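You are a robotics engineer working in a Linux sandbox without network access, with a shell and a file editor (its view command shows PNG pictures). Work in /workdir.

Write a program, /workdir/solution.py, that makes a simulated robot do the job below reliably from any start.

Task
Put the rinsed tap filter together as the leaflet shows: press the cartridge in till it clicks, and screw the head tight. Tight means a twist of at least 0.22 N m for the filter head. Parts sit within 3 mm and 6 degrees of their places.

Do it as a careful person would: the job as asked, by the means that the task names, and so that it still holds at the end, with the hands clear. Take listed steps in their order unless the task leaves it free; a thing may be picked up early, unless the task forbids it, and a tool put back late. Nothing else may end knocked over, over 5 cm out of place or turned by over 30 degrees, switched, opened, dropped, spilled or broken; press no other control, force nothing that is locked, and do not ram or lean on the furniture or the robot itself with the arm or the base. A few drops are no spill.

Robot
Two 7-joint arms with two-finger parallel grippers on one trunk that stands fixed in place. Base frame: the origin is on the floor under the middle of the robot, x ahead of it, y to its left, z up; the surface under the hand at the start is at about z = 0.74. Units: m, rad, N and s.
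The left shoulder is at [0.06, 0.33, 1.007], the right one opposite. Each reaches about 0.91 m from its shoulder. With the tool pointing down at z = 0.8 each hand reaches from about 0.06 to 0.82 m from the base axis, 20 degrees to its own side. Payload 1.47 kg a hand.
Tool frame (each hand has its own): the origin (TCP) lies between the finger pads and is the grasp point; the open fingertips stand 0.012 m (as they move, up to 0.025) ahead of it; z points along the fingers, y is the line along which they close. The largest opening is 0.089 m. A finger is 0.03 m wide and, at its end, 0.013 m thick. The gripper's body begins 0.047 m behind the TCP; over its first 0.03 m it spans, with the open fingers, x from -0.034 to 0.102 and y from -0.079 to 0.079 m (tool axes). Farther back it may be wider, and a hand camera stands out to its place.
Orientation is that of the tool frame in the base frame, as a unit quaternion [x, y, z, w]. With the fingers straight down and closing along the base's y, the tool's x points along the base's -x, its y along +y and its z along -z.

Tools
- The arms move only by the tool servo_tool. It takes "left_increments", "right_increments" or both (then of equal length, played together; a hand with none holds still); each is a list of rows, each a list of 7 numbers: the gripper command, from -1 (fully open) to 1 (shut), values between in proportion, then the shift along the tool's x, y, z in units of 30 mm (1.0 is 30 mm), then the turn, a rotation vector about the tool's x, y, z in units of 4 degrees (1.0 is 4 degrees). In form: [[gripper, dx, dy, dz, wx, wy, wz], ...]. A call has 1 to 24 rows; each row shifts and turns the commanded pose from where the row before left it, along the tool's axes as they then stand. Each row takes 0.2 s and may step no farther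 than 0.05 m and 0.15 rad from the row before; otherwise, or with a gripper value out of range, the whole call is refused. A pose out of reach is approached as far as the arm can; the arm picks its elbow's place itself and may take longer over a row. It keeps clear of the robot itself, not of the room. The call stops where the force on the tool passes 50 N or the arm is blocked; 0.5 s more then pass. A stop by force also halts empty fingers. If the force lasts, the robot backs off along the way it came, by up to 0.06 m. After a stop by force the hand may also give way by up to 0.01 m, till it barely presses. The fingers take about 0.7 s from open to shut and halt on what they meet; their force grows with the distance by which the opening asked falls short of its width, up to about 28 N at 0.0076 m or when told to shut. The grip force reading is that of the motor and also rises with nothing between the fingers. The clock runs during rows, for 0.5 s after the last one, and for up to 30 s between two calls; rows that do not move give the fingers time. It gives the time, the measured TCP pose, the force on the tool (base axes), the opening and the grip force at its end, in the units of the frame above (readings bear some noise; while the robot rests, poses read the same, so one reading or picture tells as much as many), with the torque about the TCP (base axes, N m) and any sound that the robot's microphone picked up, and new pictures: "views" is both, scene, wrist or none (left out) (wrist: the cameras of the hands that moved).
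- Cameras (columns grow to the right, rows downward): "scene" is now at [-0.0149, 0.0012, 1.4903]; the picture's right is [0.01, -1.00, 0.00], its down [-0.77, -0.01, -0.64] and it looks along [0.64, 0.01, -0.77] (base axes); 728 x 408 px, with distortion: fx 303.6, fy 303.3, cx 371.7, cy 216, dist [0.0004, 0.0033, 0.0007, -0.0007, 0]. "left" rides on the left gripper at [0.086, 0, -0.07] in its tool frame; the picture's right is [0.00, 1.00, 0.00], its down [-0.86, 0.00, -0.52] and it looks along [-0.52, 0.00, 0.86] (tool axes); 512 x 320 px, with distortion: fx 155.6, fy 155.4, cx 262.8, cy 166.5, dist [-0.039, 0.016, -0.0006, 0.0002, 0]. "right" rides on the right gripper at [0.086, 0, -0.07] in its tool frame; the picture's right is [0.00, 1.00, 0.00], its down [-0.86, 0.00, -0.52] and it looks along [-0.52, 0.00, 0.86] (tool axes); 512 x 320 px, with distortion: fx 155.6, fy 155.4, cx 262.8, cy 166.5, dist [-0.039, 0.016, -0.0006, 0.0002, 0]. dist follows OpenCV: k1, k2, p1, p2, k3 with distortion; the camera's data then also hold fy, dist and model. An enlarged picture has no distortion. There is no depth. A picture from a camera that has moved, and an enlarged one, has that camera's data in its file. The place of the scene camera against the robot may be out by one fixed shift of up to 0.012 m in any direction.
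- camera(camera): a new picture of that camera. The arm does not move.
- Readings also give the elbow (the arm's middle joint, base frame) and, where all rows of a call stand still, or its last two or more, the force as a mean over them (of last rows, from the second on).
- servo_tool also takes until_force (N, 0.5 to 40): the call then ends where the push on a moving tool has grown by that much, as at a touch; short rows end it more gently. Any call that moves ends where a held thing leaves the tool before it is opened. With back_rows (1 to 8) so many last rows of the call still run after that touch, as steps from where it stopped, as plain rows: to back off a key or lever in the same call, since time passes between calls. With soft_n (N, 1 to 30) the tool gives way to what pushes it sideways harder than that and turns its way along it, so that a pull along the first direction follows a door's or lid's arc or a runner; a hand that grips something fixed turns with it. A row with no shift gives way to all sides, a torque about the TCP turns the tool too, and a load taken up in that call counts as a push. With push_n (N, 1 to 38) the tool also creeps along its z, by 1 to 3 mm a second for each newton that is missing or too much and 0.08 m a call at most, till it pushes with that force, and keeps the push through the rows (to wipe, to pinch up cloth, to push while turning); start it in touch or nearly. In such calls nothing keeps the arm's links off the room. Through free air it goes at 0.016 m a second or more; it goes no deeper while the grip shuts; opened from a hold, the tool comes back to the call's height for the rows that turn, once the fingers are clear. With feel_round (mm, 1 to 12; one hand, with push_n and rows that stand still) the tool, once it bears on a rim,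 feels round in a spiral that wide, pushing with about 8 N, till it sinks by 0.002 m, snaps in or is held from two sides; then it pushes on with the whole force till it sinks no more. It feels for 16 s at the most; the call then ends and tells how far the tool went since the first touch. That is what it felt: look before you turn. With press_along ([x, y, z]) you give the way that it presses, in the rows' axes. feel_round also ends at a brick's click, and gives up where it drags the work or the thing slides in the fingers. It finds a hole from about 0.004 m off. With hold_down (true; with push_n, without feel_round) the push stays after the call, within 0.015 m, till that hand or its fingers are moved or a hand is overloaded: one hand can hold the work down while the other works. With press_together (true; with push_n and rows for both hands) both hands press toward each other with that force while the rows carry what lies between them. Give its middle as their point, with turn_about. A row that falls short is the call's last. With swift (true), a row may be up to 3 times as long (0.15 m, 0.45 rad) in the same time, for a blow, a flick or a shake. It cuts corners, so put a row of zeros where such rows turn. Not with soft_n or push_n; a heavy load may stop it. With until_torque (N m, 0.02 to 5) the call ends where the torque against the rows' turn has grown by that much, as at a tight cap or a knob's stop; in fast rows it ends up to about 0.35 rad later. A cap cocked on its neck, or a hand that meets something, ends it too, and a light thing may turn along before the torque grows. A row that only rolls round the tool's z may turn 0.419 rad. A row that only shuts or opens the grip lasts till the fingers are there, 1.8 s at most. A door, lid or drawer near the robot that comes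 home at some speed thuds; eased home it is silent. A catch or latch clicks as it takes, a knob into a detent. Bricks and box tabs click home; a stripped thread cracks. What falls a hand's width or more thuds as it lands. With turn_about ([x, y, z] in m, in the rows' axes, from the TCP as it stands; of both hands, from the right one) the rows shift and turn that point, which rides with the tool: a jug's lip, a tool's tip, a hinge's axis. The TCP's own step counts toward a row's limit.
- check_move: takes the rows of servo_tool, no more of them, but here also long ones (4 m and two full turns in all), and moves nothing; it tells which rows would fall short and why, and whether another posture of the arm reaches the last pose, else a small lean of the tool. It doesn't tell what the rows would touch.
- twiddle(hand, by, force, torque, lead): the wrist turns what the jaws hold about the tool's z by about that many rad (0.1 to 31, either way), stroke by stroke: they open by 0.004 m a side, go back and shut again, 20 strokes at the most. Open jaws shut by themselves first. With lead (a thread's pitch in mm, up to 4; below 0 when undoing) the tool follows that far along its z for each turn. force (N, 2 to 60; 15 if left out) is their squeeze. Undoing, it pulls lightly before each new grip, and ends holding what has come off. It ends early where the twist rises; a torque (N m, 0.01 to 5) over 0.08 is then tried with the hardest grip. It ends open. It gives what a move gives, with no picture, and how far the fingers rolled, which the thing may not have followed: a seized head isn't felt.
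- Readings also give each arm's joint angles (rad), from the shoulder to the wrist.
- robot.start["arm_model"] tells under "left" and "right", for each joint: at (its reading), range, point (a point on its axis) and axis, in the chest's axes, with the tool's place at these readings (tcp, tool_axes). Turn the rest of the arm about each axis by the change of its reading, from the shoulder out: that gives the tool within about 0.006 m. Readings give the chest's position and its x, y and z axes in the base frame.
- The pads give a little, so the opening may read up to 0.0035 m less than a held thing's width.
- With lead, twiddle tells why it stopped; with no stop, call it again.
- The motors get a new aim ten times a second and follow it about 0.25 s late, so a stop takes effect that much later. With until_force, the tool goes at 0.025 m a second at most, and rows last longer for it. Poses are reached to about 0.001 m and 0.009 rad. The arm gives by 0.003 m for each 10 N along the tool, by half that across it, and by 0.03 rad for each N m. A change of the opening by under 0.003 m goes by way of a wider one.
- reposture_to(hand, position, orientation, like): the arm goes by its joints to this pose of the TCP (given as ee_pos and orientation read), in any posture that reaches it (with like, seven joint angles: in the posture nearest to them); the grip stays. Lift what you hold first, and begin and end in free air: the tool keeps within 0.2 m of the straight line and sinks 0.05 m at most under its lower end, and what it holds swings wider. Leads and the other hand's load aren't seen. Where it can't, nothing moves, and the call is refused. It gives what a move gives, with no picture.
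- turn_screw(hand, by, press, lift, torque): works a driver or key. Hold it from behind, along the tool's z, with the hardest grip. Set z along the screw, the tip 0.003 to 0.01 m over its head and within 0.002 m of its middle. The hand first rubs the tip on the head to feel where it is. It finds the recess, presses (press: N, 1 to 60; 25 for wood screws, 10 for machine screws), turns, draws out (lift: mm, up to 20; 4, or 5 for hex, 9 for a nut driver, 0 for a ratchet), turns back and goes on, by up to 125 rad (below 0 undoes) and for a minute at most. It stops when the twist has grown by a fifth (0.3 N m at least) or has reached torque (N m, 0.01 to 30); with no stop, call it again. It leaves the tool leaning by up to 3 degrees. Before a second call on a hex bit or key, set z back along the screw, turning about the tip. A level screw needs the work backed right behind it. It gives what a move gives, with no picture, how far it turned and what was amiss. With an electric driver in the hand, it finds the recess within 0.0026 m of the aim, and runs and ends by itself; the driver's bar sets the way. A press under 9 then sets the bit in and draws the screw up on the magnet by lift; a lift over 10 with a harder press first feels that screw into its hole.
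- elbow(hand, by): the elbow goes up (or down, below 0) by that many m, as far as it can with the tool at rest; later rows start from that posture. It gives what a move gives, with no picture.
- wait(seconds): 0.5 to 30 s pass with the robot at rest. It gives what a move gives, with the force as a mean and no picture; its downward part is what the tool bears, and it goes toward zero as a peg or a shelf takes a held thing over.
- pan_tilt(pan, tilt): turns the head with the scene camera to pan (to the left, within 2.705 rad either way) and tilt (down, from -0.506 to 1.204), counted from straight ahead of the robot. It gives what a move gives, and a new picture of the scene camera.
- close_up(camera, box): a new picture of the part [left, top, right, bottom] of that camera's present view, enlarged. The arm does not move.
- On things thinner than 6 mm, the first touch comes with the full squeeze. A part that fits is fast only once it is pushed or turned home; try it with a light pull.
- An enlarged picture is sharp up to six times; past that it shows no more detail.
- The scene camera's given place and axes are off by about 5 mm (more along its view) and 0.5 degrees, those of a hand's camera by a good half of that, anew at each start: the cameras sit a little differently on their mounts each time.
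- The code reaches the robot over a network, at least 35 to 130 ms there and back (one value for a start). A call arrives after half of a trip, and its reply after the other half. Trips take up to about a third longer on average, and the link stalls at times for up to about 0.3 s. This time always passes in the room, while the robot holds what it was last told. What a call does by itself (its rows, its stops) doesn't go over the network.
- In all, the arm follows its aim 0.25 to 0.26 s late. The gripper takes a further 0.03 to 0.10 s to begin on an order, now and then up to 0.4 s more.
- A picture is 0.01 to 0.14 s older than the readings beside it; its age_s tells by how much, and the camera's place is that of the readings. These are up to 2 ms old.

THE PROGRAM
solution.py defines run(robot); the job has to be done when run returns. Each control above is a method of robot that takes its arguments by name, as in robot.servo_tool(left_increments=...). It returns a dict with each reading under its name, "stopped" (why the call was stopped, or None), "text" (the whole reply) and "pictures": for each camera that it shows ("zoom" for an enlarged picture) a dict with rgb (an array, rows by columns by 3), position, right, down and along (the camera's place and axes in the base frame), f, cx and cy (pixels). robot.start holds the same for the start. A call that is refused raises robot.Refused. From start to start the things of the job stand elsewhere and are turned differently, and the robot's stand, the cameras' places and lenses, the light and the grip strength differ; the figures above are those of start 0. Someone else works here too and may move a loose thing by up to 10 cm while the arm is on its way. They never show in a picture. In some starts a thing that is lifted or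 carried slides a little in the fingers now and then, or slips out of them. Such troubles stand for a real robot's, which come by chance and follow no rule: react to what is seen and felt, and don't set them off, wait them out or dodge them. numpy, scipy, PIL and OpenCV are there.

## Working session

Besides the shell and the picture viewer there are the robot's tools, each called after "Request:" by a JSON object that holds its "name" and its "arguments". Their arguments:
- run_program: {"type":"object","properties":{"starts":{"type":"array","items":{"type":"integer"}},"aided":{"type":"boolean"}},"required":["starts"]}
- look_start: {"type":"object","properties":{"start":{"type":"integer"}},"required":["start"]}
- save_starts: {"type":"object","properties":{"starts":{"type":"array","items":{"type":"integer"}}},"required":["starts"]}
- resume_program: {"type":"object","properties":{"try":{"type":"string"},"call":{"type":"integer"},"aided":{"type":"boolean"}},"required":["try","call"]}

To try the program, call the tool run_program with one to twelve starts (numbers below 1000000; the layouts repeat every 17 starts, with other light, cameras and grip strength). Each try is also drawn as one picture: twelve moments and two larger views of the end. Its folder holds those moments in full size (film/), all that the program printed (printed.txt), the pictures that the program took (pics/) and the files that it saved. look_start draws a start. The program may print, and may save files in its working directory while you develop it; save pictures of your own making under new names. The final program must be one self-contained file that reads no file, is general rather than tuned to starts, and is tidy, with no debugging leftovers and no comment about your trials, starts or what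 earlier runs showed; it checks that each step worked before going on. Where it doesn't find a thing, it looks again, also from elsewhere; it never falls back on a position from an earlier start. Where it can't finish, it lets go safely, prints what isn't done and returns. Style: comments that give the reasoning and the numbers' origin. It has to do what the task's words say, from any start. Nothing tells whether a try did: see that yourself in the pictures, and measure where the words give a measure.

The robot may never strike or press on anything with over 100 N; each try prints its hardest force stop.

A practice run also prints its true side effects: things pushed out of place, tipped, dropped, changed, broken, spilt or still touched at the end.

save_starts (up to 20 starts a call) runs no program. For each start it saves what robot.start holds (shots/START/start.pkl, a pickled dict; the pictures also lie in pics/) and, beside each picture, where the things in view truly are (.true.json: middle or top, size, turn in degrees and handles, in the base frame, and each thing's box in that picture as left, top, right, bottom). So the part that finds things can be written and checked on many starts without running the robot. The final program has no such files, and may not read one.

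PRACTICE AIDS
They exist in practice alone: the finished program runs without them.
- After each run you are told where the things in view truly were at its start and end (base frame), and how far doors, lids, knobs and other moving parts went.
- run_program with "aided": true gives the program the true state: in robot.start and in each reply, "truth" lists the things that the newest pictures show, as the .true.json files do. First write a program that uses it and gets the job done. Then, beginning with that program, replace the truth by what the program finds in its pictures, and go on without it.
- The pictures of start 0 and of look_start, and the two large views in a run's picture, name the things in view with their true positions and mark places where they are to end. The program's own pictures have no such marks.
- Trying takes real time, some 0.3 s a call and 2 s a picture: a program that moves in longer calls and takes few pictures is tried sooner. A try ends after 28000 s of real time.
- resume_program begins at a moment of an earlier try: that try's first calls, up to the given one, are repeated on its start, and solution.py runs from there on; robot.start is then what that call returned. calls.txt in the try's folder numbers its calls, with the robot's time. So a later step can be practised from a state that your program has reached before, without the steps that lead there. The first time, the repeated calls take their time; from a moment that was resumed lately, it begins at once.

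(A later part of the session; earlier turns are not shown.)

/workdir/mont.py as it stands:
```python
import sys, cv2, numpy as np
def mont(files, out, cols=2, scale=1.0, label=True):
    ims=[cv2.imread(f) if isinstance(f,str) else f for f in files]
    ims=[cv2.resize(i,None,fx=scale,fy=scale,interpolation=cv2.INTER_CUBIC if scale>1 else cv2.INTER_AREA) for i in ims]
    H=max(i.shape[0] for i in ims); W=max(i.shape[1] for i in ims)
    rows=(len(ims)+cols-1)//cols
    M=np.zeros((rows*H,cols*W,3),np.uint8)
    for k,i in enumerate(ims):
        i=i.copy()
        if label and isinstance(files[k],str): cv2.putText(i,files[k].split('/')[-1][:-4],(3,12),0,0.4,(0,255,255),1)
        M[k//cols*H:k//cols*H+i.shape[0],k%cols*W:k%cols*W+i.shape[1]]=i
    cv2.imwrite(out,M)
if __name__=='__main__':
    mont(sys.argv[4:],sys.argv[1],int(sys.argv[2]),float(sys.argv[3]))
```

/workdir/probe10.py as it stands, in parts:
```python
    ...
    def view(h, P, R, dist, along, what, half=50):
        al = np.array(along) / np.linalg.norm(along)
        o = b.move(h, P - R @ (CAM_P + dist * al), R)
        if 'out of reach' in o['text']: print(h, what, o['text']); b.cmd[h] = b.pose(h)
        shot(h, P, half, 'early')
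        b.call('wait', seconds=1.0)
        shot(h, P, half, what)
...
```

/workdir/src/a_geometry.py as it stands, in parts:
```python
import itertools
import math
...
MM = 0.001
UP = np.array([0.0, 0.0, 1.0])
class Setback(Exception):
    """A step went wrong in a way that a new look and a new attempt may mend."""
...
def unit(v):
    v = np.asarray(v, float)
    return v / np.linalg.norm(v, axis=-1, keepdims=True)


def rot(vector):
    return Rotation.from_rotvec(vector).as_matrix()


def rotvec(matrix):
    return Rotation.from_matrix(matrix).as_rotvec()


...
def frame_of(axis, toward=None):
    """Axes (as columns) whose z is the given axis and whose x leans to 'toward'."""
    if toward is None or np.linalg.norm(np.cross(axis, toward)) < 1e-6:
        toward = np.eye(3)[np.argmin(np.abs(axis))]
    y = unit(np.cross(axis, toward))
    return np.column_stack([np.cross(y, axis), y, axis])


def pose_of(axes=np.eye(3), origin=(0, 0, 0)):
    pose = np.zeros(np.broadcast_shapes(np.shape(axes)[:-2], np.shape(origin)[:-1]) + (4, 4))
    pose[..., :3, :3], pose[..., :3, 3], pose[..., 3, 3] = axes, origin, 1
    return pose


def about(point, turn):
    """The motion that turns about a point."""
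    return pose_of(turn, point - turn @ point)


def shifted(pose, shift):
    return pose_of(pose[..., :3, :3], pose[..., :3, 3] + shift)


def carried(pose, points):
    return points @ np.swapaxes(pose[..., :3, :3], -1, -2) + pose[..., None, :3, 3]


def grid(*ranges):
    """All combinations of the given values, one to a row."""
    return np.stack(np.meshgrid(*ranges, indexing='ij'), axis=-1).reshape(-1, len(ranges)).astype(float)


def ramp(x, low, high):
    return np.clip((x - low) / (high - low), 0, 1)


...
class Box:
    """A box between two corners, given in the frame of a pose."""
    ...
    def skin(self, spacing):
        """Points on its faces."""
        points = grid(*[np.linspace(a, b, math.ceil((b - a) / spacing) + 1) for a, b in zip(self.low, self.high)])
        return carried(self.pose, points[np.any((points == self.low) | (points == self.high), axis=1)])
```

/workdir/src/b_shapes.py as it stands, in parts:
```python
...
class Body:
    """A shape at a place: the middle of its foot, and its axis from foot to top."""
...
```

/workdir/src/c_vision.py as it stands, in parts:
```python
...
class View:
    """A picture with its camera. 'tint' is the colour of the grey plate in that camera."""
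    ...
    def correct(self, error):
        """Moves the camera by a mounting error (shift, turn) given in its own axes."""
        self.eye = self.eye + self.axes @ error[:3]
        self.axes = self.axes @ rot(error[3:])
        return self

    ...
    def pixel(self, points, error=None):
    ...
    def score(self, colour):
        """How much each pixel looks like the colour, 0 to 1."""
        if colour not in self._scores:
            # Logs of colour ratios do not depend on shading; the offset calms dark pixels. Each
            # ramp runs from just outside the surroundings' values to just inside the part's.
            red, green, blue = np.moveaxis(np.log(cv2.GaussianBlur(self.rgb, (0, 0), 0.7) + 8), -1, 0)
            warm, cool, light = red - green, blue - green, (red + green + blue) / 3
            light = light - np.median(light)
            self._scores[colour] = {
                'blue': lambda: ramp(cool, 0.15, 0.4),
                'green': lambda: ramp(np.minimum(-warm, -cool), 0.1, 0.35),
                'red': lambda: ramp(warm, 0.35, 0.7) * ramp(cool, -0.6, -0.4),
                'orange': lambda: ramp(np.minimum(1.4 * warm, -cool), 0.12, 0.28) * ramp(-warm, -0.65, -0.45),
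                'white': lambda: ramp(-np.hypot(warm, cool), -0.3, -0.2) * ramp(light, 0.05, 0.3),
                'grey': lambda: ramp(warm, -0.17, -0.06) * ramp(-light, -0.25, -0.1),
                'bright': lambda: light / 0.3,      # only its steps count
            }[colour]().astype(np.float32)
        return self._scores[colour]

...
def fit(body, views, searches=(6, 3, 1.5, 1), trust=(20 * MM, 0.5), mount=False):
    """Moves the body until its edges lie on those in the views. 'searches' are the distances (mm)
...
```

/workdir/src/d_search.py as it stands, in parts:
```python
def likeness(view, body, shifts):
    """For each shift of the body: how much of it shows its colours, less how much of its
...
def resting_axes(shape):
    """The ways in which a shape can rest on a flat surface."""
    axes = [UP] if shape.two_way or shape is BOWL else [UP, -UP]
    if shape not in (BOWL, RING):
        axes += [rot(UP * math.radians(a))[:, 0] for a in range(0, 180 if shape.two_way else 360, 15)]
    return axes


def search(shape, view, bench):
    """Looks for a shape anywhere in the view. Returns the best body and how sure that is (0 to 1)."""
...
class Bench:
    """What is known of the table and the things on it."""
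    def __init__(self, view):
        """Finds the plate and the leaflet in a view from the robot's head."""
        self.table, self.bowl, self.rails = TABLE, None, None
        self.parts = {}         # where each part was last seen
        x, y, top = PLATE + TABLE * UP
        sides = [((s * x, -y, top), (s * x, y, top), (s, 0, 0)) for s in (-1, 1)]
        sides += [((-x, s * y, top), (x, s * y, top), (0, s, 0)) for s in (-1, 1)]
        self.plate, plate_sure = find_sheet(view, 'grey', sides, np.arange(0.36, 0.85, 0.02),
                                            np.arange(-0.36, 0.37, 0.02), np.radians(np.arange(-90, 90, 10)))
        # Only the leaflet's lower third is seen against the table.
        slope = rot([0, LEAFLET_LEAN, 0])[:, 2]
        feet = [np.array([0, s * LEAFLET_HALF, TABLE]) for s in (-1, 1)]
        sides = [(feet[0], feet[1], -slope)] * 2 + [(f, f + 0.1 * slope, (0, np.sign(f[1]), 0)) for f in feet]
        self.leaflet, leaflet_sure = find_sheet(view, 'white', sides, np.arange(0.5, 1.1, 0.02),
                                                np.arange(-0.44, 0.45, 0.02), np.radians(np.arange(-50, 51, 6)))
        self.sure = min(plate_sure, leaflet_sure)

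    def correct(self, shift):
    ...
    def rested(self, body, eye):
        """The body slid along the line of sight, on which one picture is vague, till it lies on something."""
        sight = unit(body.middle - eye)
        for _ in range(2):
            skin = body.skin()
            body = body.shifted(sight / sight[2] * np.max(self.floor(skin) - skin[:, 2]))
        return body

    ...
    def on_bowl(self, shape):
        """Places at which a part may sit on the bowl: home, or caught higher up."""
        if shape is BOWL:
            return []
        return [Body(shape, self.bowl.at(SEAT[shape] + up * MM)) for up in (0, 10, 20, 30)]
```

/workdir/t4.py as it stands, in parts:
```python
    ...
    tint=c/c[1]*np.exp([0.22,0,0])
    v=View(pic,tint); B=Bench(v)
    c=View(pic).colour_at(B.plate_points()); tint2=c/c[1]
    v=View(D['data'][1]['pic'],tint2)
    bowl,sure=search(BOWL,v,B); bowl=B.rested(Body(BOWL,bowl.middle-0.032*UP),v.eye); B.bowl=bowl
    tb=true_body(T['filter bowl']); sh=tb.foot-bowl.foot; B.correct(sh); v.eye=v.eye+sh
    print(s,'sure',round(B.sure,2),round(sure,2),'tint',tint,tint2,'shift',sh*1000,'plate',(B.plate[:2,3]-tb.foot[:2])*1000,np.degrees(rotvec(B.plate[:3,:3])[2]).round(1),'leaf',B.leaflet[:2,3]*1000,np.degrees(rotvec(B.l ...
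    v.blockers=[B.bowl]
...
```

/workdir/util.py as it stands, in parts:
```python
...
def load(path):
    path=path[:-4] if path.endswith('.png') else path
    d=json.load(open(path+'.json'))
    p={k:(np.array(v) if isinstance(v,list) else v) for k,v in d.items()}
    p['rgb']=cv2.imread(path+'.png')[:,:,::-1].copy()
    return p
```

View /workdir/pics/a.png

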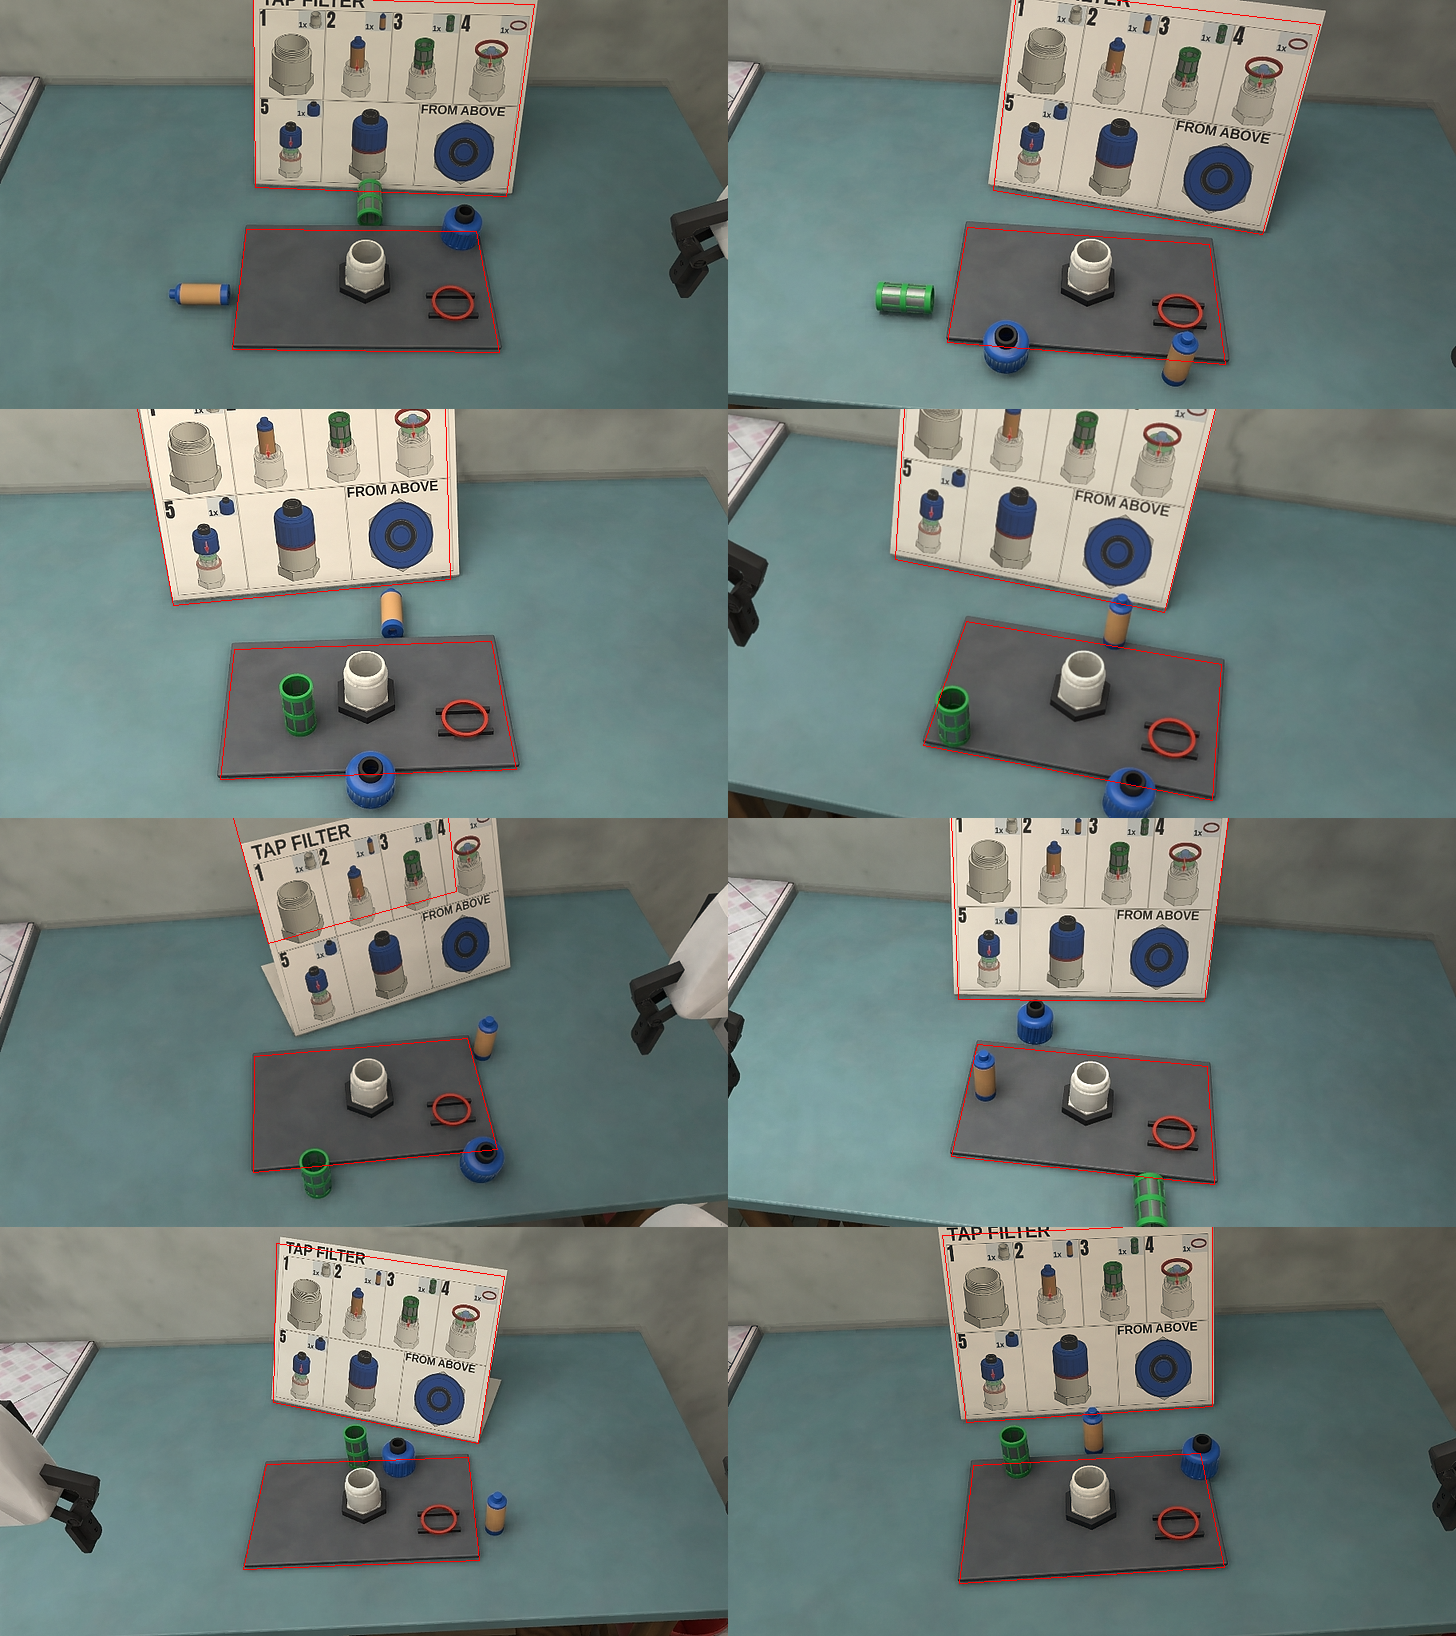

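```bash
cd /workdir && python3 - <<'E'
s=open('/workdir/src/c_vision.py').read()
s=s.replace("""                'white': lambda: ramp(-np.hypot(warm, cool), -0.3, -0.2) * ramp(light, 0.05, 0.3),
""","""                'white': lambda: ramp(red - np.median(red), 0.25, 0.5) * ramp(cool, -0.35, -0.25),
""")
open('/workdir/src/c_vision.py','w').write(s)
s=open('/workdir/src/d_search.py').read()
s=s.replace("""    axes = [UP] if shape.two_way or shape is BOWL else [UP, -UP]
    if shape not in (BOWL, RING):""","""    axes = [UP] if shape.two_way else [UP, -UP]
    if shape is not RING:""")
s=s.replace("""        if shape is BOWL:
            return []
""","")
s=s.replace("""        self.sure = min(plate_sure, leaflet_sure)
""","""        bowl = Body(BOWL, self.plate[:3, 3] + top * UP)
        shifts = grid(*[np.arange(-20, 21, 2) * MM] * 2, [0])
        match = likeness(view, bowl, shifts)
        bowl, _, _ = fit(bowl.shifted(shifts[np.argmax(match)]), [view], (4, 2), trust=(5 * MM, 0.001))
        self.bowl = self.rested(bowl, view.eye)
        self.sure = (plate_sure, leaflet_sure, match.max())
""")
open('/workdir/src/d_search.py','w').write(s)
s=open('t4.py').read()
s=s.replace("    v=View(pic,tint); B=Bench(v)\n","    v=View(D['data'][1]['pic'],tint); B=Bench(v)\n")
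s=s.replace("    bowl,sure=search(BOWL,v,B); bowl=B.rested(Body(BOWL,bowl.middle-0.032*UP),v.eye); B.bowl=bowl\n","    bowl=B.bowl\n").replace("round(B.sure,2),round(sure,2)","np.array(B.sure)")
open('t4.py','w').write(s)
E
python3 t4.py
```

```text
0 sure [0.67 0.63 0.76] tint [0.97 1.   1.11] [0.96 1.   1.12] shift [-8.21 -0.18 -0.  ] plate [-2.44 -0.69] 0.3 leaf [758.51 -99.54] -2.2 3.4
    filter cartridge 0.76 [ 3.31  3.49 -6.43] [-4.22  1.1   3.68] 7 1.0
    mesh sleeve 0.78 [ 3.02 -0.04 -1.03] [1.58 0.11 0.42] 1 1.6
    filter head 0.91 [ 3.06 -1.36 -2.1 ] [ 1.42 -0.84 -0.35] 0 3.6
    sealing ring 0.71 [ 8.01 -3.82 -8.17] [ 5.02 -2.8  -4.08] 8 0.3
1 sure [0.66 0.67 0.53] tint [1.02 1.   1.08] [0.97 1.   1.07] shift [-9.78  2.63 -0.  ] plate [-3.5  -0.05] 0.0 leaf [ 832.91 -108.28] -9.0 3.2
    filter cartridge 0.88 [-2.24 -2.06  0.28] [-2.69 -1.91  0.86] 1 2.4
    mesh sleeve 0.84 [-4.67  2.95  2.52] [-2.75  3.49  0.26] 180 2.3
    filter head 0.82 [-3.19  1.32 -0.38] [-3.23  1.32 -0.33] 13 4.1
    sealing ring 0.66 [ 6.61 -4.54 -6.55] [ 5.29 -4.13 -5.04] 6 0.4
2 sure [0.43 0.69 0.65] tint [0.99 1.   1.06] [0.99 1.   1.07] shift [-9.89 -2.21 -0.  ] plate [-1.1   1.83] 0.3 leaf [837.34  51.39] 5.6 3.6
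    filter cartridge 0.76 [ 5.17  0.53 -4.05] [-0.7   0.86  1.42] 3 1.2
    mesh sleeve 0.74 [ 2.31  1.9  -4.75] [-1.98  1.33  0.34] 1 2.1
    filter head 0.88 [-4.55 -0.22  1.82] [-2.97 -0.24 -0.47] 12 3.9
    sealing ring 0.72 [ 5.25 -3.96 -6.08] [ 3.8  -3.65 -4.28] 8 0.4
3 sure [0.57 0.67 0.66] tint [1.03 1.   1.03] [1.04 1.   1.03] shift [-10.03   1.94  -0.  ] plate [-1.83  0.02] -0.4 leaf [766.77 152.66] -3.4 3.5
    filter cartridge 0.87 [ 1.76 -1.07  0.23] [ 1.48 -1.07  0.49] 1 4.1
    mesh sleeve 0.73 [ 2.67  3.19 -4.12] [-0.8   2.03  0.75] 2 2.0
    filter head 0.88 [-1.09  0.35 -1.8 ] [-2.57  0.54  0.56] 2 3.4
    sealing ring 0.84 [ 3.2  -1.56 -5.65] [ 3.5  -1.61 -6.05] 4 0.3
4 sure [0.69 0.57 0.76] tint [0.93 1.   1.07] [0.91 1.   1.08] shift [-2.24 -1.38 -0.  ] plate [-2.44 -0.1 ] 0.4 leaf [ 719.55 -153.6 ] 18.1 3.0
    filter cartridge 0.86 [-4.09  1.19  7.9 ] [-6.29  2.09 10.45] 0 1.2
    mesh sleeve 0.67 [ 0.47 -0.05 -4.31] [-1.99 -0.28  0.17] 1 1.8
    filter head 0.89 [-0.03 -2.22 -0.56] [-0.12 -2.18 -0.4 ] 12 3.8
    sealing ring 0.68 [ 7.95 -4.2  -7.83] [ 6.79 -3.79 -6.11] 4 0.3
6 sure [0.71 0.67 0.63] tint [1. 1. 1.] [0.98 1.   0.99] shift [ 0.05  3.02 -0.  ] plate [-4.18 -0.26] -0.4 leaf [850.61  14.38] 6.1 3.3
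    filter cartridge 0.86 [ 1.92  2.43 -0.56] [0.42 2.13 1.1 ] 2 3.4
    mesh sleeve 0.88 [-1.56 -0.18 -0.93] [-2.69  0.1   0.88] 179 1.7
    filter head 0.9 [-7.44 -0.76  6.25] [-0.94 -0.17  0.19] 1 4.0
    sealing ring 0.67 [ 5.53 -3.43 -7.97] [ 2.87 -2.76 -4.63] 7 0.3
8 sure [0.63 0.82 0.59] tint [1.01 1.   1.  ] [1.02 1.   1.  ] shift [ 4.81 -4.5  -0.  ] plate [-2.88 -0.58] 0.3 leaf [821.61  86.99] -19.1 3.1
    filter cartridge 0.85 [ 3.37 -0.49 -2.94] [0.62 0.05 0.56] 0 4.0
    mesh sleeve 0.64 [ 11.17   2.02 -13.94] [-4.08 -0.4   1.31] 5 1.7
    filter head 0.9 [ 2.91  0.57 -4.45] [-1.23  0.32 -0.19] 1 3.2
    sealing ring 0.62 [ 9.05  0.71 -8.31] [ 7.13  0.78 -5.83] 4 0.2
14 sure [0.51 0.69 0.77] tint [0.88 1.   1.13] [0.88 1.   1.14] shift [-8.5  -8.88 -0.  ] plate [-3.93  1.12] 0.0 leaf [826.19 -19.25] 1.2 3.1
    filter cartridge 0.83 [-7.41  0.37 10.04] [-7.9   0.37 10.5 ] 0 1.1
    mesh sleeve 0.7 [ 3.81  2.65 -2.39] [1.11 2.22 0.3 ] 1 1.9
    filter head 0.92 [-0.57 -1.9   0.22] [-0.36 -1.95  0.01] 1 2.7
    sealing ring 0.68 [ 7.75 -3.84 -8.76] [ 4.63 -3.21 -4.83] 6 0.2
```

View /workdir/pics/a.png

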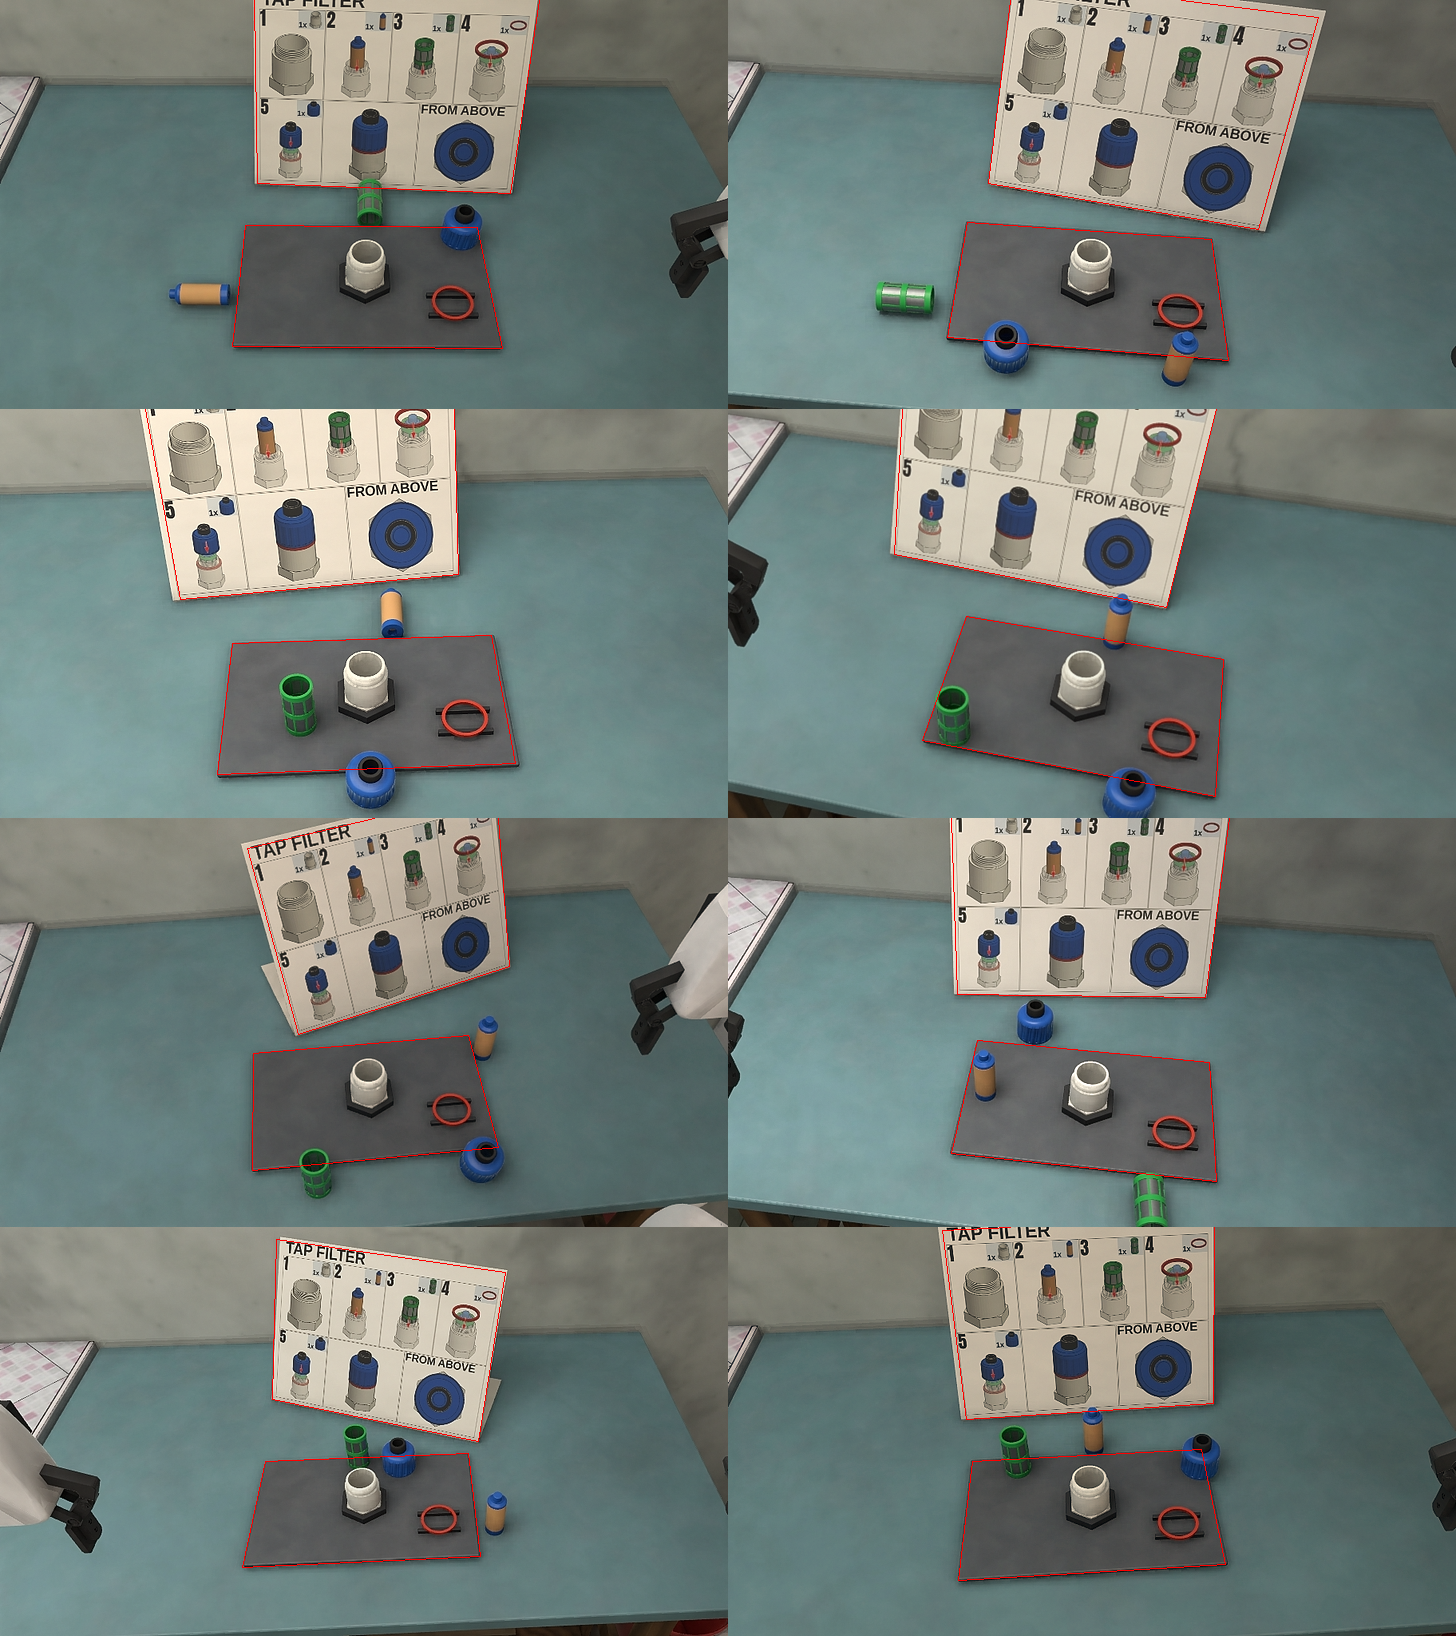

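```bash
cd /workdir && grep -h -o -E "(heard|stopped|Stopped)[^|]*" -r runs/*/printed.txt | sed -E 's/[0-9]+(\.[0-9]+)?/N/g' | sort | uniq -c | sort -rn | head -20; grep -h -E "heard" -r runs/*/printed.txt | head -5 | cut -c1-420; head -5 runs/012_start0/calls.txt | cut -c1-200; python3 - <<'E'
import pickle
for s in (0,4,11,15):
    d=pickle.load(open(f'/workdir/shots/{s}/start.pkl','rb')); print(d['right_ee_pos'],d['right_orientation'],d['left_ee_pos'],d['left_orientation'],d['chest position'],d['head pan, tilt'])
print(d['text'][-900:])
E
```

```text
     20 stopped=None
     12 stopped in row N (right hand): the force on the tool changed by as much as was asked; the commanded pose now lies on the row's line, as far along as the tool got
      6 stopped in row N (right hand): the force on the tool changed by as much as was asked; the commanded pose now lies on the row's line, as far along as the tool got stopped=stopped in row N (right hand): the force on the tool changed by as much as was asked; the commanded pose now lies on the row's line, as far along as the tool got
      1 stopped': None, 'text': 'right hand would fall short: row N, N, N (row N: joint N at its end (N is at the shoulder); short by N m and N rad; no clear posture reaches the last pose from here)', 'right hand would fall short': 'row N, N, N (row N: joint N at its end (N is at the shoulder); short by N m and N rad; no clear posture reaches the last pose from here)', 'truth': [{'name': 'mesh sleeve', 'centre': [N, -N, N], 'size': [N, N, N], 'yaw': -N, 'tilt': N, 'foot_top_z': [N, N]}, {'name': 'sealing ring', 'centre': [N, -N, N], 'size': [N, N, N], 'yaw': -N, 'tilt': N, 'foot_top_z': [N, N]}, {'name': 'filter cartridge', 'centre': [N, -N, N], 'size': [N, N, N], 'yaw': N, 'tilt': N, 'foot_top_z': [N,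 N]}, {'name': 'filter head', 'centre': [N, N, N], 'size': [N, N, N], 'yaw': N, 'tilt': N, 'foot_top_z': [N, N]}, {'name': 'filter bowl', 'centre': [N, -N, N], 'size': [N, N, N], 'yaw': -N, 'tilt': N, 'foot_top_z': [N, N]}, {'name': 'steel plate', 'centre': [N, -N, N], 'size': [N, N, N], 'yaw': -N, 'tilt': N, 'foot_top_z': [N, N]}, {'name': 'tap filter leaflet', 'centre': [N, -N, N], 'size': [N, N, N], 'yaw': -N, 'tilt': N, 'foot_top_z': [N, N]}], 'pictures': {}}
      1 stopped': None, 'text': 'right hand would fall short: row N (row N: joint N at its end (N is at the shoulder); short by N m and N rad; another posture of the arm reaches the last pose)', 'right hand would fall short': 'row N (row N: joint N at its end (N is at the shoulder); short by N m and N rad; another posture of the arm reaches the last pose)', 'truth': [{'name': 'mesh sleeve', 'centre': [N, -N, N], 'size': [N, N, N], 'yaw': -N, 'tilt': N, 'foot_top_z': [N, N]}, {'name': 'sealing ring', 'centre': [N, -N, N], 'size': [N, N, N], 'yaw': -N, 'tilt': N, 'foot_top_z': [N, N]}, {'name': 'filter cartridge', 'centre': [N, -N, N], 'size': [N, N, N], 'yaw': N, 'tilt': N, 'foot_top_z': [N, N]}, {'name': 'filter head', 'centre': [N, N, N], 'size': [N, N, N], 'yaw': N, 'tilt': N, 'foot_top_z': [N, N]}, {'name': 'filter bowl', 'centre': [N, -N, N], 'size': [N, N, N], 'yaw': -N, 'tilt': N, 'foot_top_z': [N, N]}, {'name': 'steel plate', 'centre': [N, -N, N], 'size': [N, N, N], 'yaw': -N, 'tilt': N, 'foot_top_z': [N, N]}, {'name': 'tap filter leaflet', 'centre': [N, -N, N], 'size': [N, N, N], 'yaw': -N, 'tilt': N, 'foot_top_z': [N, N]}], 'pictures': {}}
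      1 stopped': None, 'text': 'every row is in reach', 'every row is in reach': '', 'truth': [{'name': 'mesh sleeve', 'centre': [N, -N, N], 'size': [N, N, N], 'yaw': -N, 'tilt': N, 'foot_top_z': [N, N]}, {'name': 'sealing ring', 'centre': [N, -N, N], 'size': [N, N, N], 'yaw': -N, 'tilt': N, 'foot_top_z': [N, N]}, {'name': 'filter cartridge', 'centre': [N, -N, N], 'size': [N, N, N], 'yaw': N, 'tilt': N, 'foot_top_z': [N, N]}, {'name': 'filter head', 'centre': [N, N, N], 'size': [N, N, N], 'yaw': N, 'tilt': N, 'foot_top_z': [N, N]}, {'name': 'filter bowl', 'centre': [N, -N, N], 'size': [N, N, N], 'yaw': -N, 'tilt': N, 'foot_top_z': [N, N]}, {'name': 'steel plate', 'centre': [N, -N, N], 'size': [N, N, N], 'yaw': -N, 'tilt': N, 'foot_top_z': [N, N]}, {'name': 'tap filter leaflet', 'centre': [N, -N, N], 'size': [N, N, N], 'yaw': -N, 'tilt': N, 'foot_top_z': [N, N]}], 'pictures': {}}
      1 stopped in row N (right hand): the torque grew by the amount asked; the commanded pose is now the measured one
      1 stopped in row N (right hand): the force on the tool passed its limit at N N (the readings are from after the stop); the commanded pose is now the measured one stopped=stopped in row N (right hand): the force on the tool passed its limit at N N (the readings are from after the stop); the commanded pose is now the measured one
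      1 stopped in row N (right hand): the force on the tool passed its limit at N N (the readings are from after the stop); the commanded pose is now the measured one
      1 heard: snap stopped=None
z 0.842 54.1 [0.5553, -0.0602, 0.843] [0.003, 1.0, 0.0, -0.001] F [0.6, -1.6, 10.0] M [-0.12, 0.0, 0.01] 0.03 27.6 heard: snap stopped=None
1 2.0 s servo_tool
2 3.6 s servo_tool
3 3.7 s camera
4 3.8 s close_up
5 7.2 s servo_tool
[0.346, -0.1833, 1.1141] [0.0, 1.0, 0.0, 0.0] [0.3794, 0.0962, 1.0988] [0.0, 1.0, 0.0, 0.0] [-0.0, -0.0001, 1.0069] [0.014, 0.873]
[0.4239, -0.3503, 1.053] [0.0, 1.0, 0.0, 0.0] [0.3904, 0.0305, 1.0522] [0.0, 1.0, 0.0, 0.0] [-0.0, 0.0, 1.007] [-0.103, 0.965]
[0.4127, -0.2091, 1.0852] [0.0, 1.0, 0.0, 0.0] [0.4321, 0.1657, 1.0533] [0.0, 1.0, 0.0, 0.0] [0.0001, 0.0001, 1.0071] [-0.511, 0.764]
[0.5425, -0.3558, 1.0369] [-0.001, 1.0, 0.0, 0.001] [0.3809, 0.0906, 1.0946] [0.0, 1.0, 0.0, 0.0] [0.0, 0.0001, 1.0071] [0.003, 0.969]
time: 0.0
left_ee_pos: [0.3809, 0.0906, 1.0946]
left_orientation: [0.0, 1.0, 0.0, 0.0]
left_force: [-0.2, -0.7, 0.0]
left_moment: [0.01, 0.0, -0.03]
left_opening: 0.0888
left_grip_force: 0.1
left_joint angles: [0.866, -0.265, -0.19, 1.946, -0.051, 1.457, -2.454]
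left_elbow: [0.0504, 0.3573, 1.3025]
right_ee_pos: [0.5425, -0.3558, 1.0369]
right_orientation: [-0.001, 1.0, 0.0, 0.001]
right_force: [-1.0, -0.1, -0.4]
right_moment: [0.0, 0.0, -0.01]
right_opening: 0.089
right_grip_force: 0.0
right_joint angles: [-1.785, -0.45, 1.478, 1.805, 0.456, 1.398, 2.74]
right_elbow: [0.1366, -0.2207, 1.2741]
chest position: [0.0, 0.0001, 1.0071]
chest axes: [[1.0, 0.0, 0.0], [0.0, 1.0, 0.0], [0.0, 0.0, 1.0]]
head pan, tilt: [0.003, 0.969]
```

```bash
cd /workdir && cat > src/e_arm.py <<'E'
# ---------------------------------------------------------------- the arms

WIDEST = 0.089      # opening of the gripper


def fingertip(opening):
    """How far the fingertips stand ahead of the TCP. They swing on 55 mm links; the other two
    numbers make this meet the given 12 mm when open and 25 mm at most."""
    return math.sqrt(0.055 ** 2 - (opening / 2 - 0.008) ** 2) - 0.0295


@functools.lru_cache
def hand_shape(opening):
    """The hand as boxes in the tool's frame (from its given sizes and from pictures of it), and
    points on the fingers and on the rest."""
    tip, y = fingertip(opening) / MM, opening / 2 / MM
    corners = [((-15, s * y, tip - 8), (15, s * (y + 9), tip)) for s in (-1, 1)]                # fingertips
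    corners += [((-15, s * y, tip - 42), (15, s * (y + 13), tip - 8)) for s in (-1, 1)]         # fingers
    corners += [((-18, s * y, -95), (18, s * (y + 37), tip - 42)) for s in (-1, 1)]             # their links
    corners += [((-36, -50, -140), (36, 50, -45)), ((-40, -40, -200), (40, 40, -140)),          # body, wrist
                ((36, -22, -125), (118, 22, -55)), ((-58, -25, -120), (-36, 25, -75))]          # camera, plug
    boxes = [Box(np.array(low) * MM, np.array(high) * MM) for low, high in corners]
    return (boxes, np.vstack([b.skin(12 * MM) for b in boxes[:4]]), np.vstack([b.skin(22 * MM) for b in boxes[4:]]))


class Chain:
    """An arm's kinematics, for postures with the elbow straight up (third joint at zero). The
    robot solves its own; these tell beforehand what is in easy reach, and by which way."""

    def __init__(self, start, side, tool):
        model = start['arm_model'][side]
        chest = pose_of(np.array(start['chest axes']).T, start['chest position'])
        self.zero, self.tool = np.array(model['at']), tool
        self.points = carried(chest, np.array(model['point']))
        self.axes = unit(np.array(model['axis']) @ chest[:3, :3].T)
        self.shoulder = self.points[0]
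        # Keep 0.45 rad from the joints' ends, where the servo starts to swing the elbow round, and
        # clear of the two singular postures: straight elbow (2.74) and straight wrist (0).
        self.low, self.high = (np.array(model['range']) + (0.45, -0.45)).T
        self.high[3], self.low[5] = 2.45, 0.25

    def forward(self, joints):
        """Tool poses, and the joints' points and axes, for rows of joint angles."""
        motion, points, axes = pose_of(origin=np.zeros((len(joints), 3))), [], []
        for point, axis, change in zip(self.points, self.axes, (joints - self.zero).T):
            points.append(motion[:, :3, :3] @ point + motion[:, :3, 3])
            axes.append(motion[:, :3, :3] @ axis)
            motion = motion @ about(point, rot(change[:, None] * axis))
        return motion @ self.tool, np.stack(points, axis=1), np.stack(axes, axis=1)

    def solve(self, poses):
        """Joint angles for a stack of poses (damped least squares), and which poses they reach."""
        lever = 0.25    # weighs the tool's direction against its place: the wrist is that far back
        place, way = poses[:, :3, 3], poses[:, :3, 2]
        joints = np.tile([0, 0.3, 0, 1.5, 0, 1.2, 0], (len(poses), 1))
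        joints[:, 0] = np.arctan2(*(place - lever * way - self.shoulder).T[1::-1])
        free = [0, 1, 3, 4, 5]
        for _ in range(14):
            tool, points, axes = self.forward(joints)
            miss = np.hstack([place - tool[:, :3, 3], lever * (way - tool[:, :3, 2])])
            slope = np.concatenate([np.cross(axes, tool[:, None, :3, 3] - points),
                                    lever * np.cross(axes, tool[:, None, :3, 2])], axis=2)[:, free]
            step = np.linalg.solve(slope @ np.swapaxes(slope, 1, 2) + 2e-4 * np.eye(5), slope @ miss[..., None])
            joints[:, free] += np.clip(step[..., 0], -0.4, 0.4)
            joints = np.clip(joints, self.low, self.high)
        # The last joint only rolls the tool.
        x = np.einsum('nij,ni->nj', self.forward(joints)[0][:, :3, :3], poses[:, :3, 0])
        joints[:, 6] = np.arctan2(x[:, 1], x[:, 0])
        return joints, (np.linalg.norm(miss, axis=1) < 1 * MM) & (np.abs(joints[:, 6]) < self.high[6])


class Link:
    """The robot, with its newest readings."""

    def __init__(self, robot):
        self.robot, self.readings = robot, dict(robot.start)

    def call(self, control, **arguments):
        try:
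            reply = getattr(self.robot, control)(**arguments)
        except self.robot.Refused as why:
            raise Setback(f'{control} was refused: {why}')
        self.readings.update(reply)
        return reply

    def close_up(self, camera, whole, points):
        """An enlarged picture that takes in the points; 'whole' is the camera's present view."""
        pixels = whole.pixel(points)
        low, high = pixels.min(axis=0), pixels.max(axis=0)
        half = whole.size / 2 * np.clip(np.max((high - low) / whole.size), 1 / 6, 1)
        middle = np.clip((low + high) / 2, half, whole.size - half)
        box = [int(v) for v in (*(middle - half), *(middle + half))]
        return self.call('close_up', camera=camera, box=box)['pictures']['zoom']


class Arm:
    """One arm with its gripper and camera. Every move starts from the measured pose."""

    def __init__(self, link, side):
        self.link, self.side = link, side
        self.chain = Chain(link.readings, side, self.pose)
        self.lens = View(link.readings['pictures'][side])
        self.mount = np.linalg.inv(self.pose) @ pose_of(self.lens.axes, self.lens.eye)
        self.mount_error, self.tint = np.zeros(6), np.ones(3)
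        self.bowl = None        # where this arm's own readings put the bowl
        self.held = None        # the part in the fingers, in the tool's frame
        self.asked = self.opening

    def read(self, name):
        return np.array(self.link.readings[f'{self.side}_{name}'])

    @property
    def pose(self):
        return pose_of(Rotation.from_quat(self.read('orientation')).as_matrix(), self.read('ee_pos'))

    @property
    def opening(self):
        return float(np.clip(round(float(self.read('opening')), 3), 0, WIDEST))

    def servo(self, steps, **options):
        """Plays steps (shift in m and turn in rad, in the tool's axes)."""
        rows = [[1 - 2 * self.asked / WIDEST, *(np.array(s[:3]) / 0.03), *(np.degrees(s[3:]) / 4)] for s in steps]
        reply = self.link.call('servo_tool', **{f'{self.side}_increments': np.array(rows).tolist()}, **options)
        if self.held is not None and self.opening < 2 * self.held.shape.radius - 8 * MM:
            name, self.held = self.held.shape.name, None
            raise Setback(f'the {name} slipped out of the fingers')
        return reply

    def follow(self, poses, pace=1.0, **options):
        """Moves through the poses; at pace 1 by 0.17 m and 0.65 rad a second. Returns the last reply."""
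        stops = [self.pose]
        for pose in poses:
            last = stops[-1]
            shift, turn = pose[:3, 3] - last[:3, 3], rotvec(last[:3, :3].T @ pose[:3, :3])
            count = max(1, math.ceil(max(np.linalg.norm(shift) / 0.035, np.linalg.norm(turn) / 0.13) / pace))
            stops += [shifted(last @ pose_of(rot(turn * i / count)), shift * i / count) for i in range(1, count + 1)]
        for some in np.array_split(stops[1:], math.ceil((len(stops) - 1) / 24)):
            steps = np.linalg.inv([self.pose, *some[:-1]]) @ some
            reply = self.servo(np.hstack([steps[:, :3, 3], rotvec(steps[:, :3, :3])]), **options)
            if reply['stopped']:
                break
        return reply

    def move(self, *poses, pace=1.0):
        """A move through free air, which has to arrive."""
        reply = self.follow(poses, pace)
        if reply['stopped'] or np.linalg.norm(self.pose[:3, 3] - poses[-1][:3, 3]) > 15 * MM:
            raise Setback(f'the {self.side} hand did not arrive: {reply["stopped"]}')

    def feel(self, pose, force):
        """A slow move that ends where the push grows by that force. Tells whether it did."""
        return bool(self.follow([pose], 0.15, until_force=force)['stopped'])

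    def settle(self, pose, point=(0, 0, 0)):
        """Trims the servo's error of about 1 mm at a point of the tool's frame, which the readings show."""
        for _ in range(5):
            step = np.linalg.inv(self.pose) @ pose
            turn = rotvec(step[:3, :3])
            if np.linalg.norm((carried(step, np.array([point]))[0] - point)[:2]) < 0.35 * MM and np.linalg.norm(turn[:2]) < 0.006:
                break
            self.servo([0.7 * np.hstack([step[:3, 3], turn])])

    def grip(self, opening):
        self.asked = float(np.clip(opening, 0, WIDEST))
        return self.servo(np.zeros((1, 6)))

    def release(self, opening):
        self.held = None
        self.grip(opening)

    def look(self, point=None, radius=0.06):
        """A picture from the hand's camera, enlarged on a point if one is given."""
        self.link.call('wait', seconds=0.5)     # pictures lag, and the arm takes a moment to come to rest
        if point is None:
            picture = self.link.call('camera', camera=self.side)['pictures'][self.side]
        else:
            camera = self.pose @ self.mount
            self.lens.eye, self.lens.axes = camera[:3, 3], camera[:3, :3]
            across = frame_of(unit(point - self.lens.eye), camera[:3, 0])[:, :2].T
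            picture = self.link.close_up(self.side, self.lens, point + radius * np.vstack([across, -across]))
        view = View(picture, self.tint).correct(self.mount_error)
        view.blockers = [Box(b.low - 0.5 * MM, b.high + 0.5 * MM, self.pose) for b in hand_shape(self.opening)[0][:6]]
        return view


E
sed -i 's/^import itertools/import functools/' src/a_geometry.py
cat > t5.py <<'E'
from dev import *
d=pickle.load(open('shots/15/start.pkl','rb'))
class R: start=d
L=Link(R); A=Arm(L,'right')
print(A.mount)
b=hand_shape(0.05); print(len(b[1]),len(b[2]))
P=grid(np.arange(0.3,0.85,0.05),np.arange(-0.3,0.31,0.1),[0.80])
t=time.time(); q,ok=A.chain.solve(pose_of(frame_of(-UP,np.array([1.,0,0])),P)); print(time.time()-t)
print(ok.reshape(11,7).astype(int).T); print(q[ok][::8])
t=time.time(); q,ok=A.chain.solve(pose_of(frame_of(-UP,np.array([1.,0,0])),np.tile(P,(13,1)))); print(len(q),time.time()-t)
for lean in (30,45,60):
  for az in (0,90,180,270):
    Rm=rot(UP*np.radians(az))@rot([0,-np.radians(lean),0])@frame_of(-UP,np.array([1.,0,0]))
    q,ok=A.chain.solve(pose_of(Rm,P)); q2,ok2=A.chain.solve(pose_of(Rm@rot(UP*np.pi),P))
    print(lean,az,' '.join(''.join('.12B'[i] for i in r) for r in (ok+2*ok2).reshape(11,7).T))
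E
python3 t5.py
```

```text
[[-0.   -0.86 -0.52  0.09]
 [ 1.   -0.   -0.   -0.  ]
 [ 0.   -0.52  0.86 -0.07]
 [ 0.    0.    0.    1.  ]]
120 396
0.042534828186035156
[[0 0 0 0 1 1 1 1 1 1 0]
 [0 0 0 0 1 1 1 1 1 1 0]
 [0 0 0 1 1 1 1 1 1 0 0]
 [0 1 1 1 1 1 1 1 1 0 0]
 [1 1 1 1 1 1 1 0 0 0 0]
 [1 1 1 1 1 1 0 0 0 0 0]
 [1 1 1 0 0 0 0 0 0 0 0]]
[[1.06 0.33 0.   2.15 0.   0.67 1.06]
 [0.9  0.48 0.   1.91 0.   0.75 0.9 ]
 [0.29 0.24 0.   2.28 0.   0.62 0.29]
 [0.59 0.6  0.   1.71 0.   0.83 0.59]
 [0.05 0.6  0.   1.71 0.   0.83 0.05]
 [0.04 0.98 0.   1.04 0.   1.12 0.04]]
1001 0.24214720726013184
30 0 ..........1 ..........1 ........BBB ..BBBBBBBBB BBBBBBBBBB. BBBBBBBB... BBBBB......
30 90 ...BBBBBBB. ....BBBBBB. ...BBBBBBB. ..BBBBBBBB. .BBBBBBBB.. .BBBBBBB... BBBBBB.....
30 180 .2222222... .222222.... 2222222.... 222222..... BBBBB...... BBB........ ...........
30 270 ...BBBBBBB. ..BBBBBBB.. 222BBBBB... 222BBBB.... 222BB...... 22......... ...........
45 0 ........... .....2..... ....BBBB... ..BBBBBBBBB BBBBBBBBBB. BBBBBBBBB.. BBBBBB.....
45 90 ...BBBBBBB. ...BBBBBBB. ...BBBBBBB. ..BBBBBBBB. BBBBBBBBB.. BBBBBBBB... .BBBBBB....
45 180 222222..... 222222..... 222222..... 22222...... BBBB....... BB......... ...........
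45 270 ..2BBBBBBB. .222BBBBB.. 2222BBBB... 2222BB..... 222........ ........... ...........
60 0 ........... ........... .....2222BB ...22BBBBBB BBBBBBBBBBB BBBBBBBBB.. BBBBBB.....
60 90 ..222BBBBB. ...22BBBBB. ...2BBBBBB. ..22BBBBBB. .22BBBBBB.. 22BBBBBB... BBBBBBB....
60 180 22222...... 22222...... 2222....... 2222....... BBB........ B.......... ...........
60 270 ..222BBBB.. 22222BBB... 2222BBB.... 222BB...... 2.......... ........... ...........
```

```bash
cd /workdir && python3 - <<'E'
s=open('/workdir/src/e_arm.py').read()
s=s.replace("straight elbow (2.74) and straight wrist (0).","straight elbow (0.4) and straight wrist (0).").replace("self.high[3], self.low[5] = 2.45, 0.25","self.low[3], self.low[5] = 0.7, 0.25")
open('/workdir/src/e_arm.py','w').write(s)
E
cat > t5.py <<'E'
from dev import *
d=pickle.load(open('shots/15/start.pkl','rb'))
class R: start=d
L=Link(R); A=Arm(L,'right'); C=A.chain
for q4 in (0.1,0.3,0.4,0.5,0.7,1.0,2.5,2.7):
    t,p,a=C.forward(np.array([[0,0.3,0,q4,0,1,0]])); print(q4,np.linalg.norm(p[0,5]-p[0,0]).round(4))
P=grid(np.arange(0.3,0.85,0.05),np.arange(-0.3,0.31,0.1),[0.80])
q,ok=A.chain.solve(pose_of(frame_of(-UP,np.array([1.,0,0])),P))
print(ok.reshape(11,7).astype(int).T)
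for p in ([0.655,-0.06,0.82],[0.655,-0.06,0.93],[0.605,0.09,0.82],[0.605,0.09,0.93],[0.3,-0.45,1.0],[0.35,-0.45,1.0],[0.38,-0.5,1.0]):
    print(p,*A.chain.solve(pose_of(frame_of(-UP,np.array([1.,0,0])),np.array([p]))))
E
python3 t5.py
```

```text
0.1 0.6415
0.3 0.648
0.4 0.6488
0.5 0.648
0.7 0.6415
1.0 0.62
2.5 0.3261
2.7 0.2694
[[0 0 1 1 1 1 1 1 1 1 0]
 [0 0 1 1 1 1 1 1 1 1 0]
 [0 1 1 1 1 1 1 1 1 0 0]
 [1 1 1 1 1 1 1 1 0 0 0]
 [1 1 1 1 1 1 1 0 0 0 0]
 [1 1 1 1 1 0 0 0 0 0 0]
 [1 1 1 0 0 0 0 0 0 0 0]]
[0.655, -0.06, 0.82] [[0.43 0.78 0.   1.33 0.   1.03 0.43]] [ True]
[0.655, -0.06, 0.93] [[0.43 0.69 0.   1.17 0.   1.28 0.43]] [ True]
[0.605, 0.09, 0.82] [[0.66 0.94 0.   1.05 0.   1.15 0.66]] [ True]
[0.605, 0.09, 0.93] [[0.66 0.9  0.   0.81 0.   1.43 0.66]] [ True]
[0.3, -0.45, 1.0] [[-0.46 -0.74  0.    2.57  0.    1.31 -0.46]] [ True]
[0.35, -0.45, 1.0] [[-0.39 -0.56  0.    2.46  0.    1.24 -0.39]] [ True]
[0.38, -0.5, 1.0] [[-0.49 -0.38  0.    2.32  0.    1.2  -0.49]] [ True]
```

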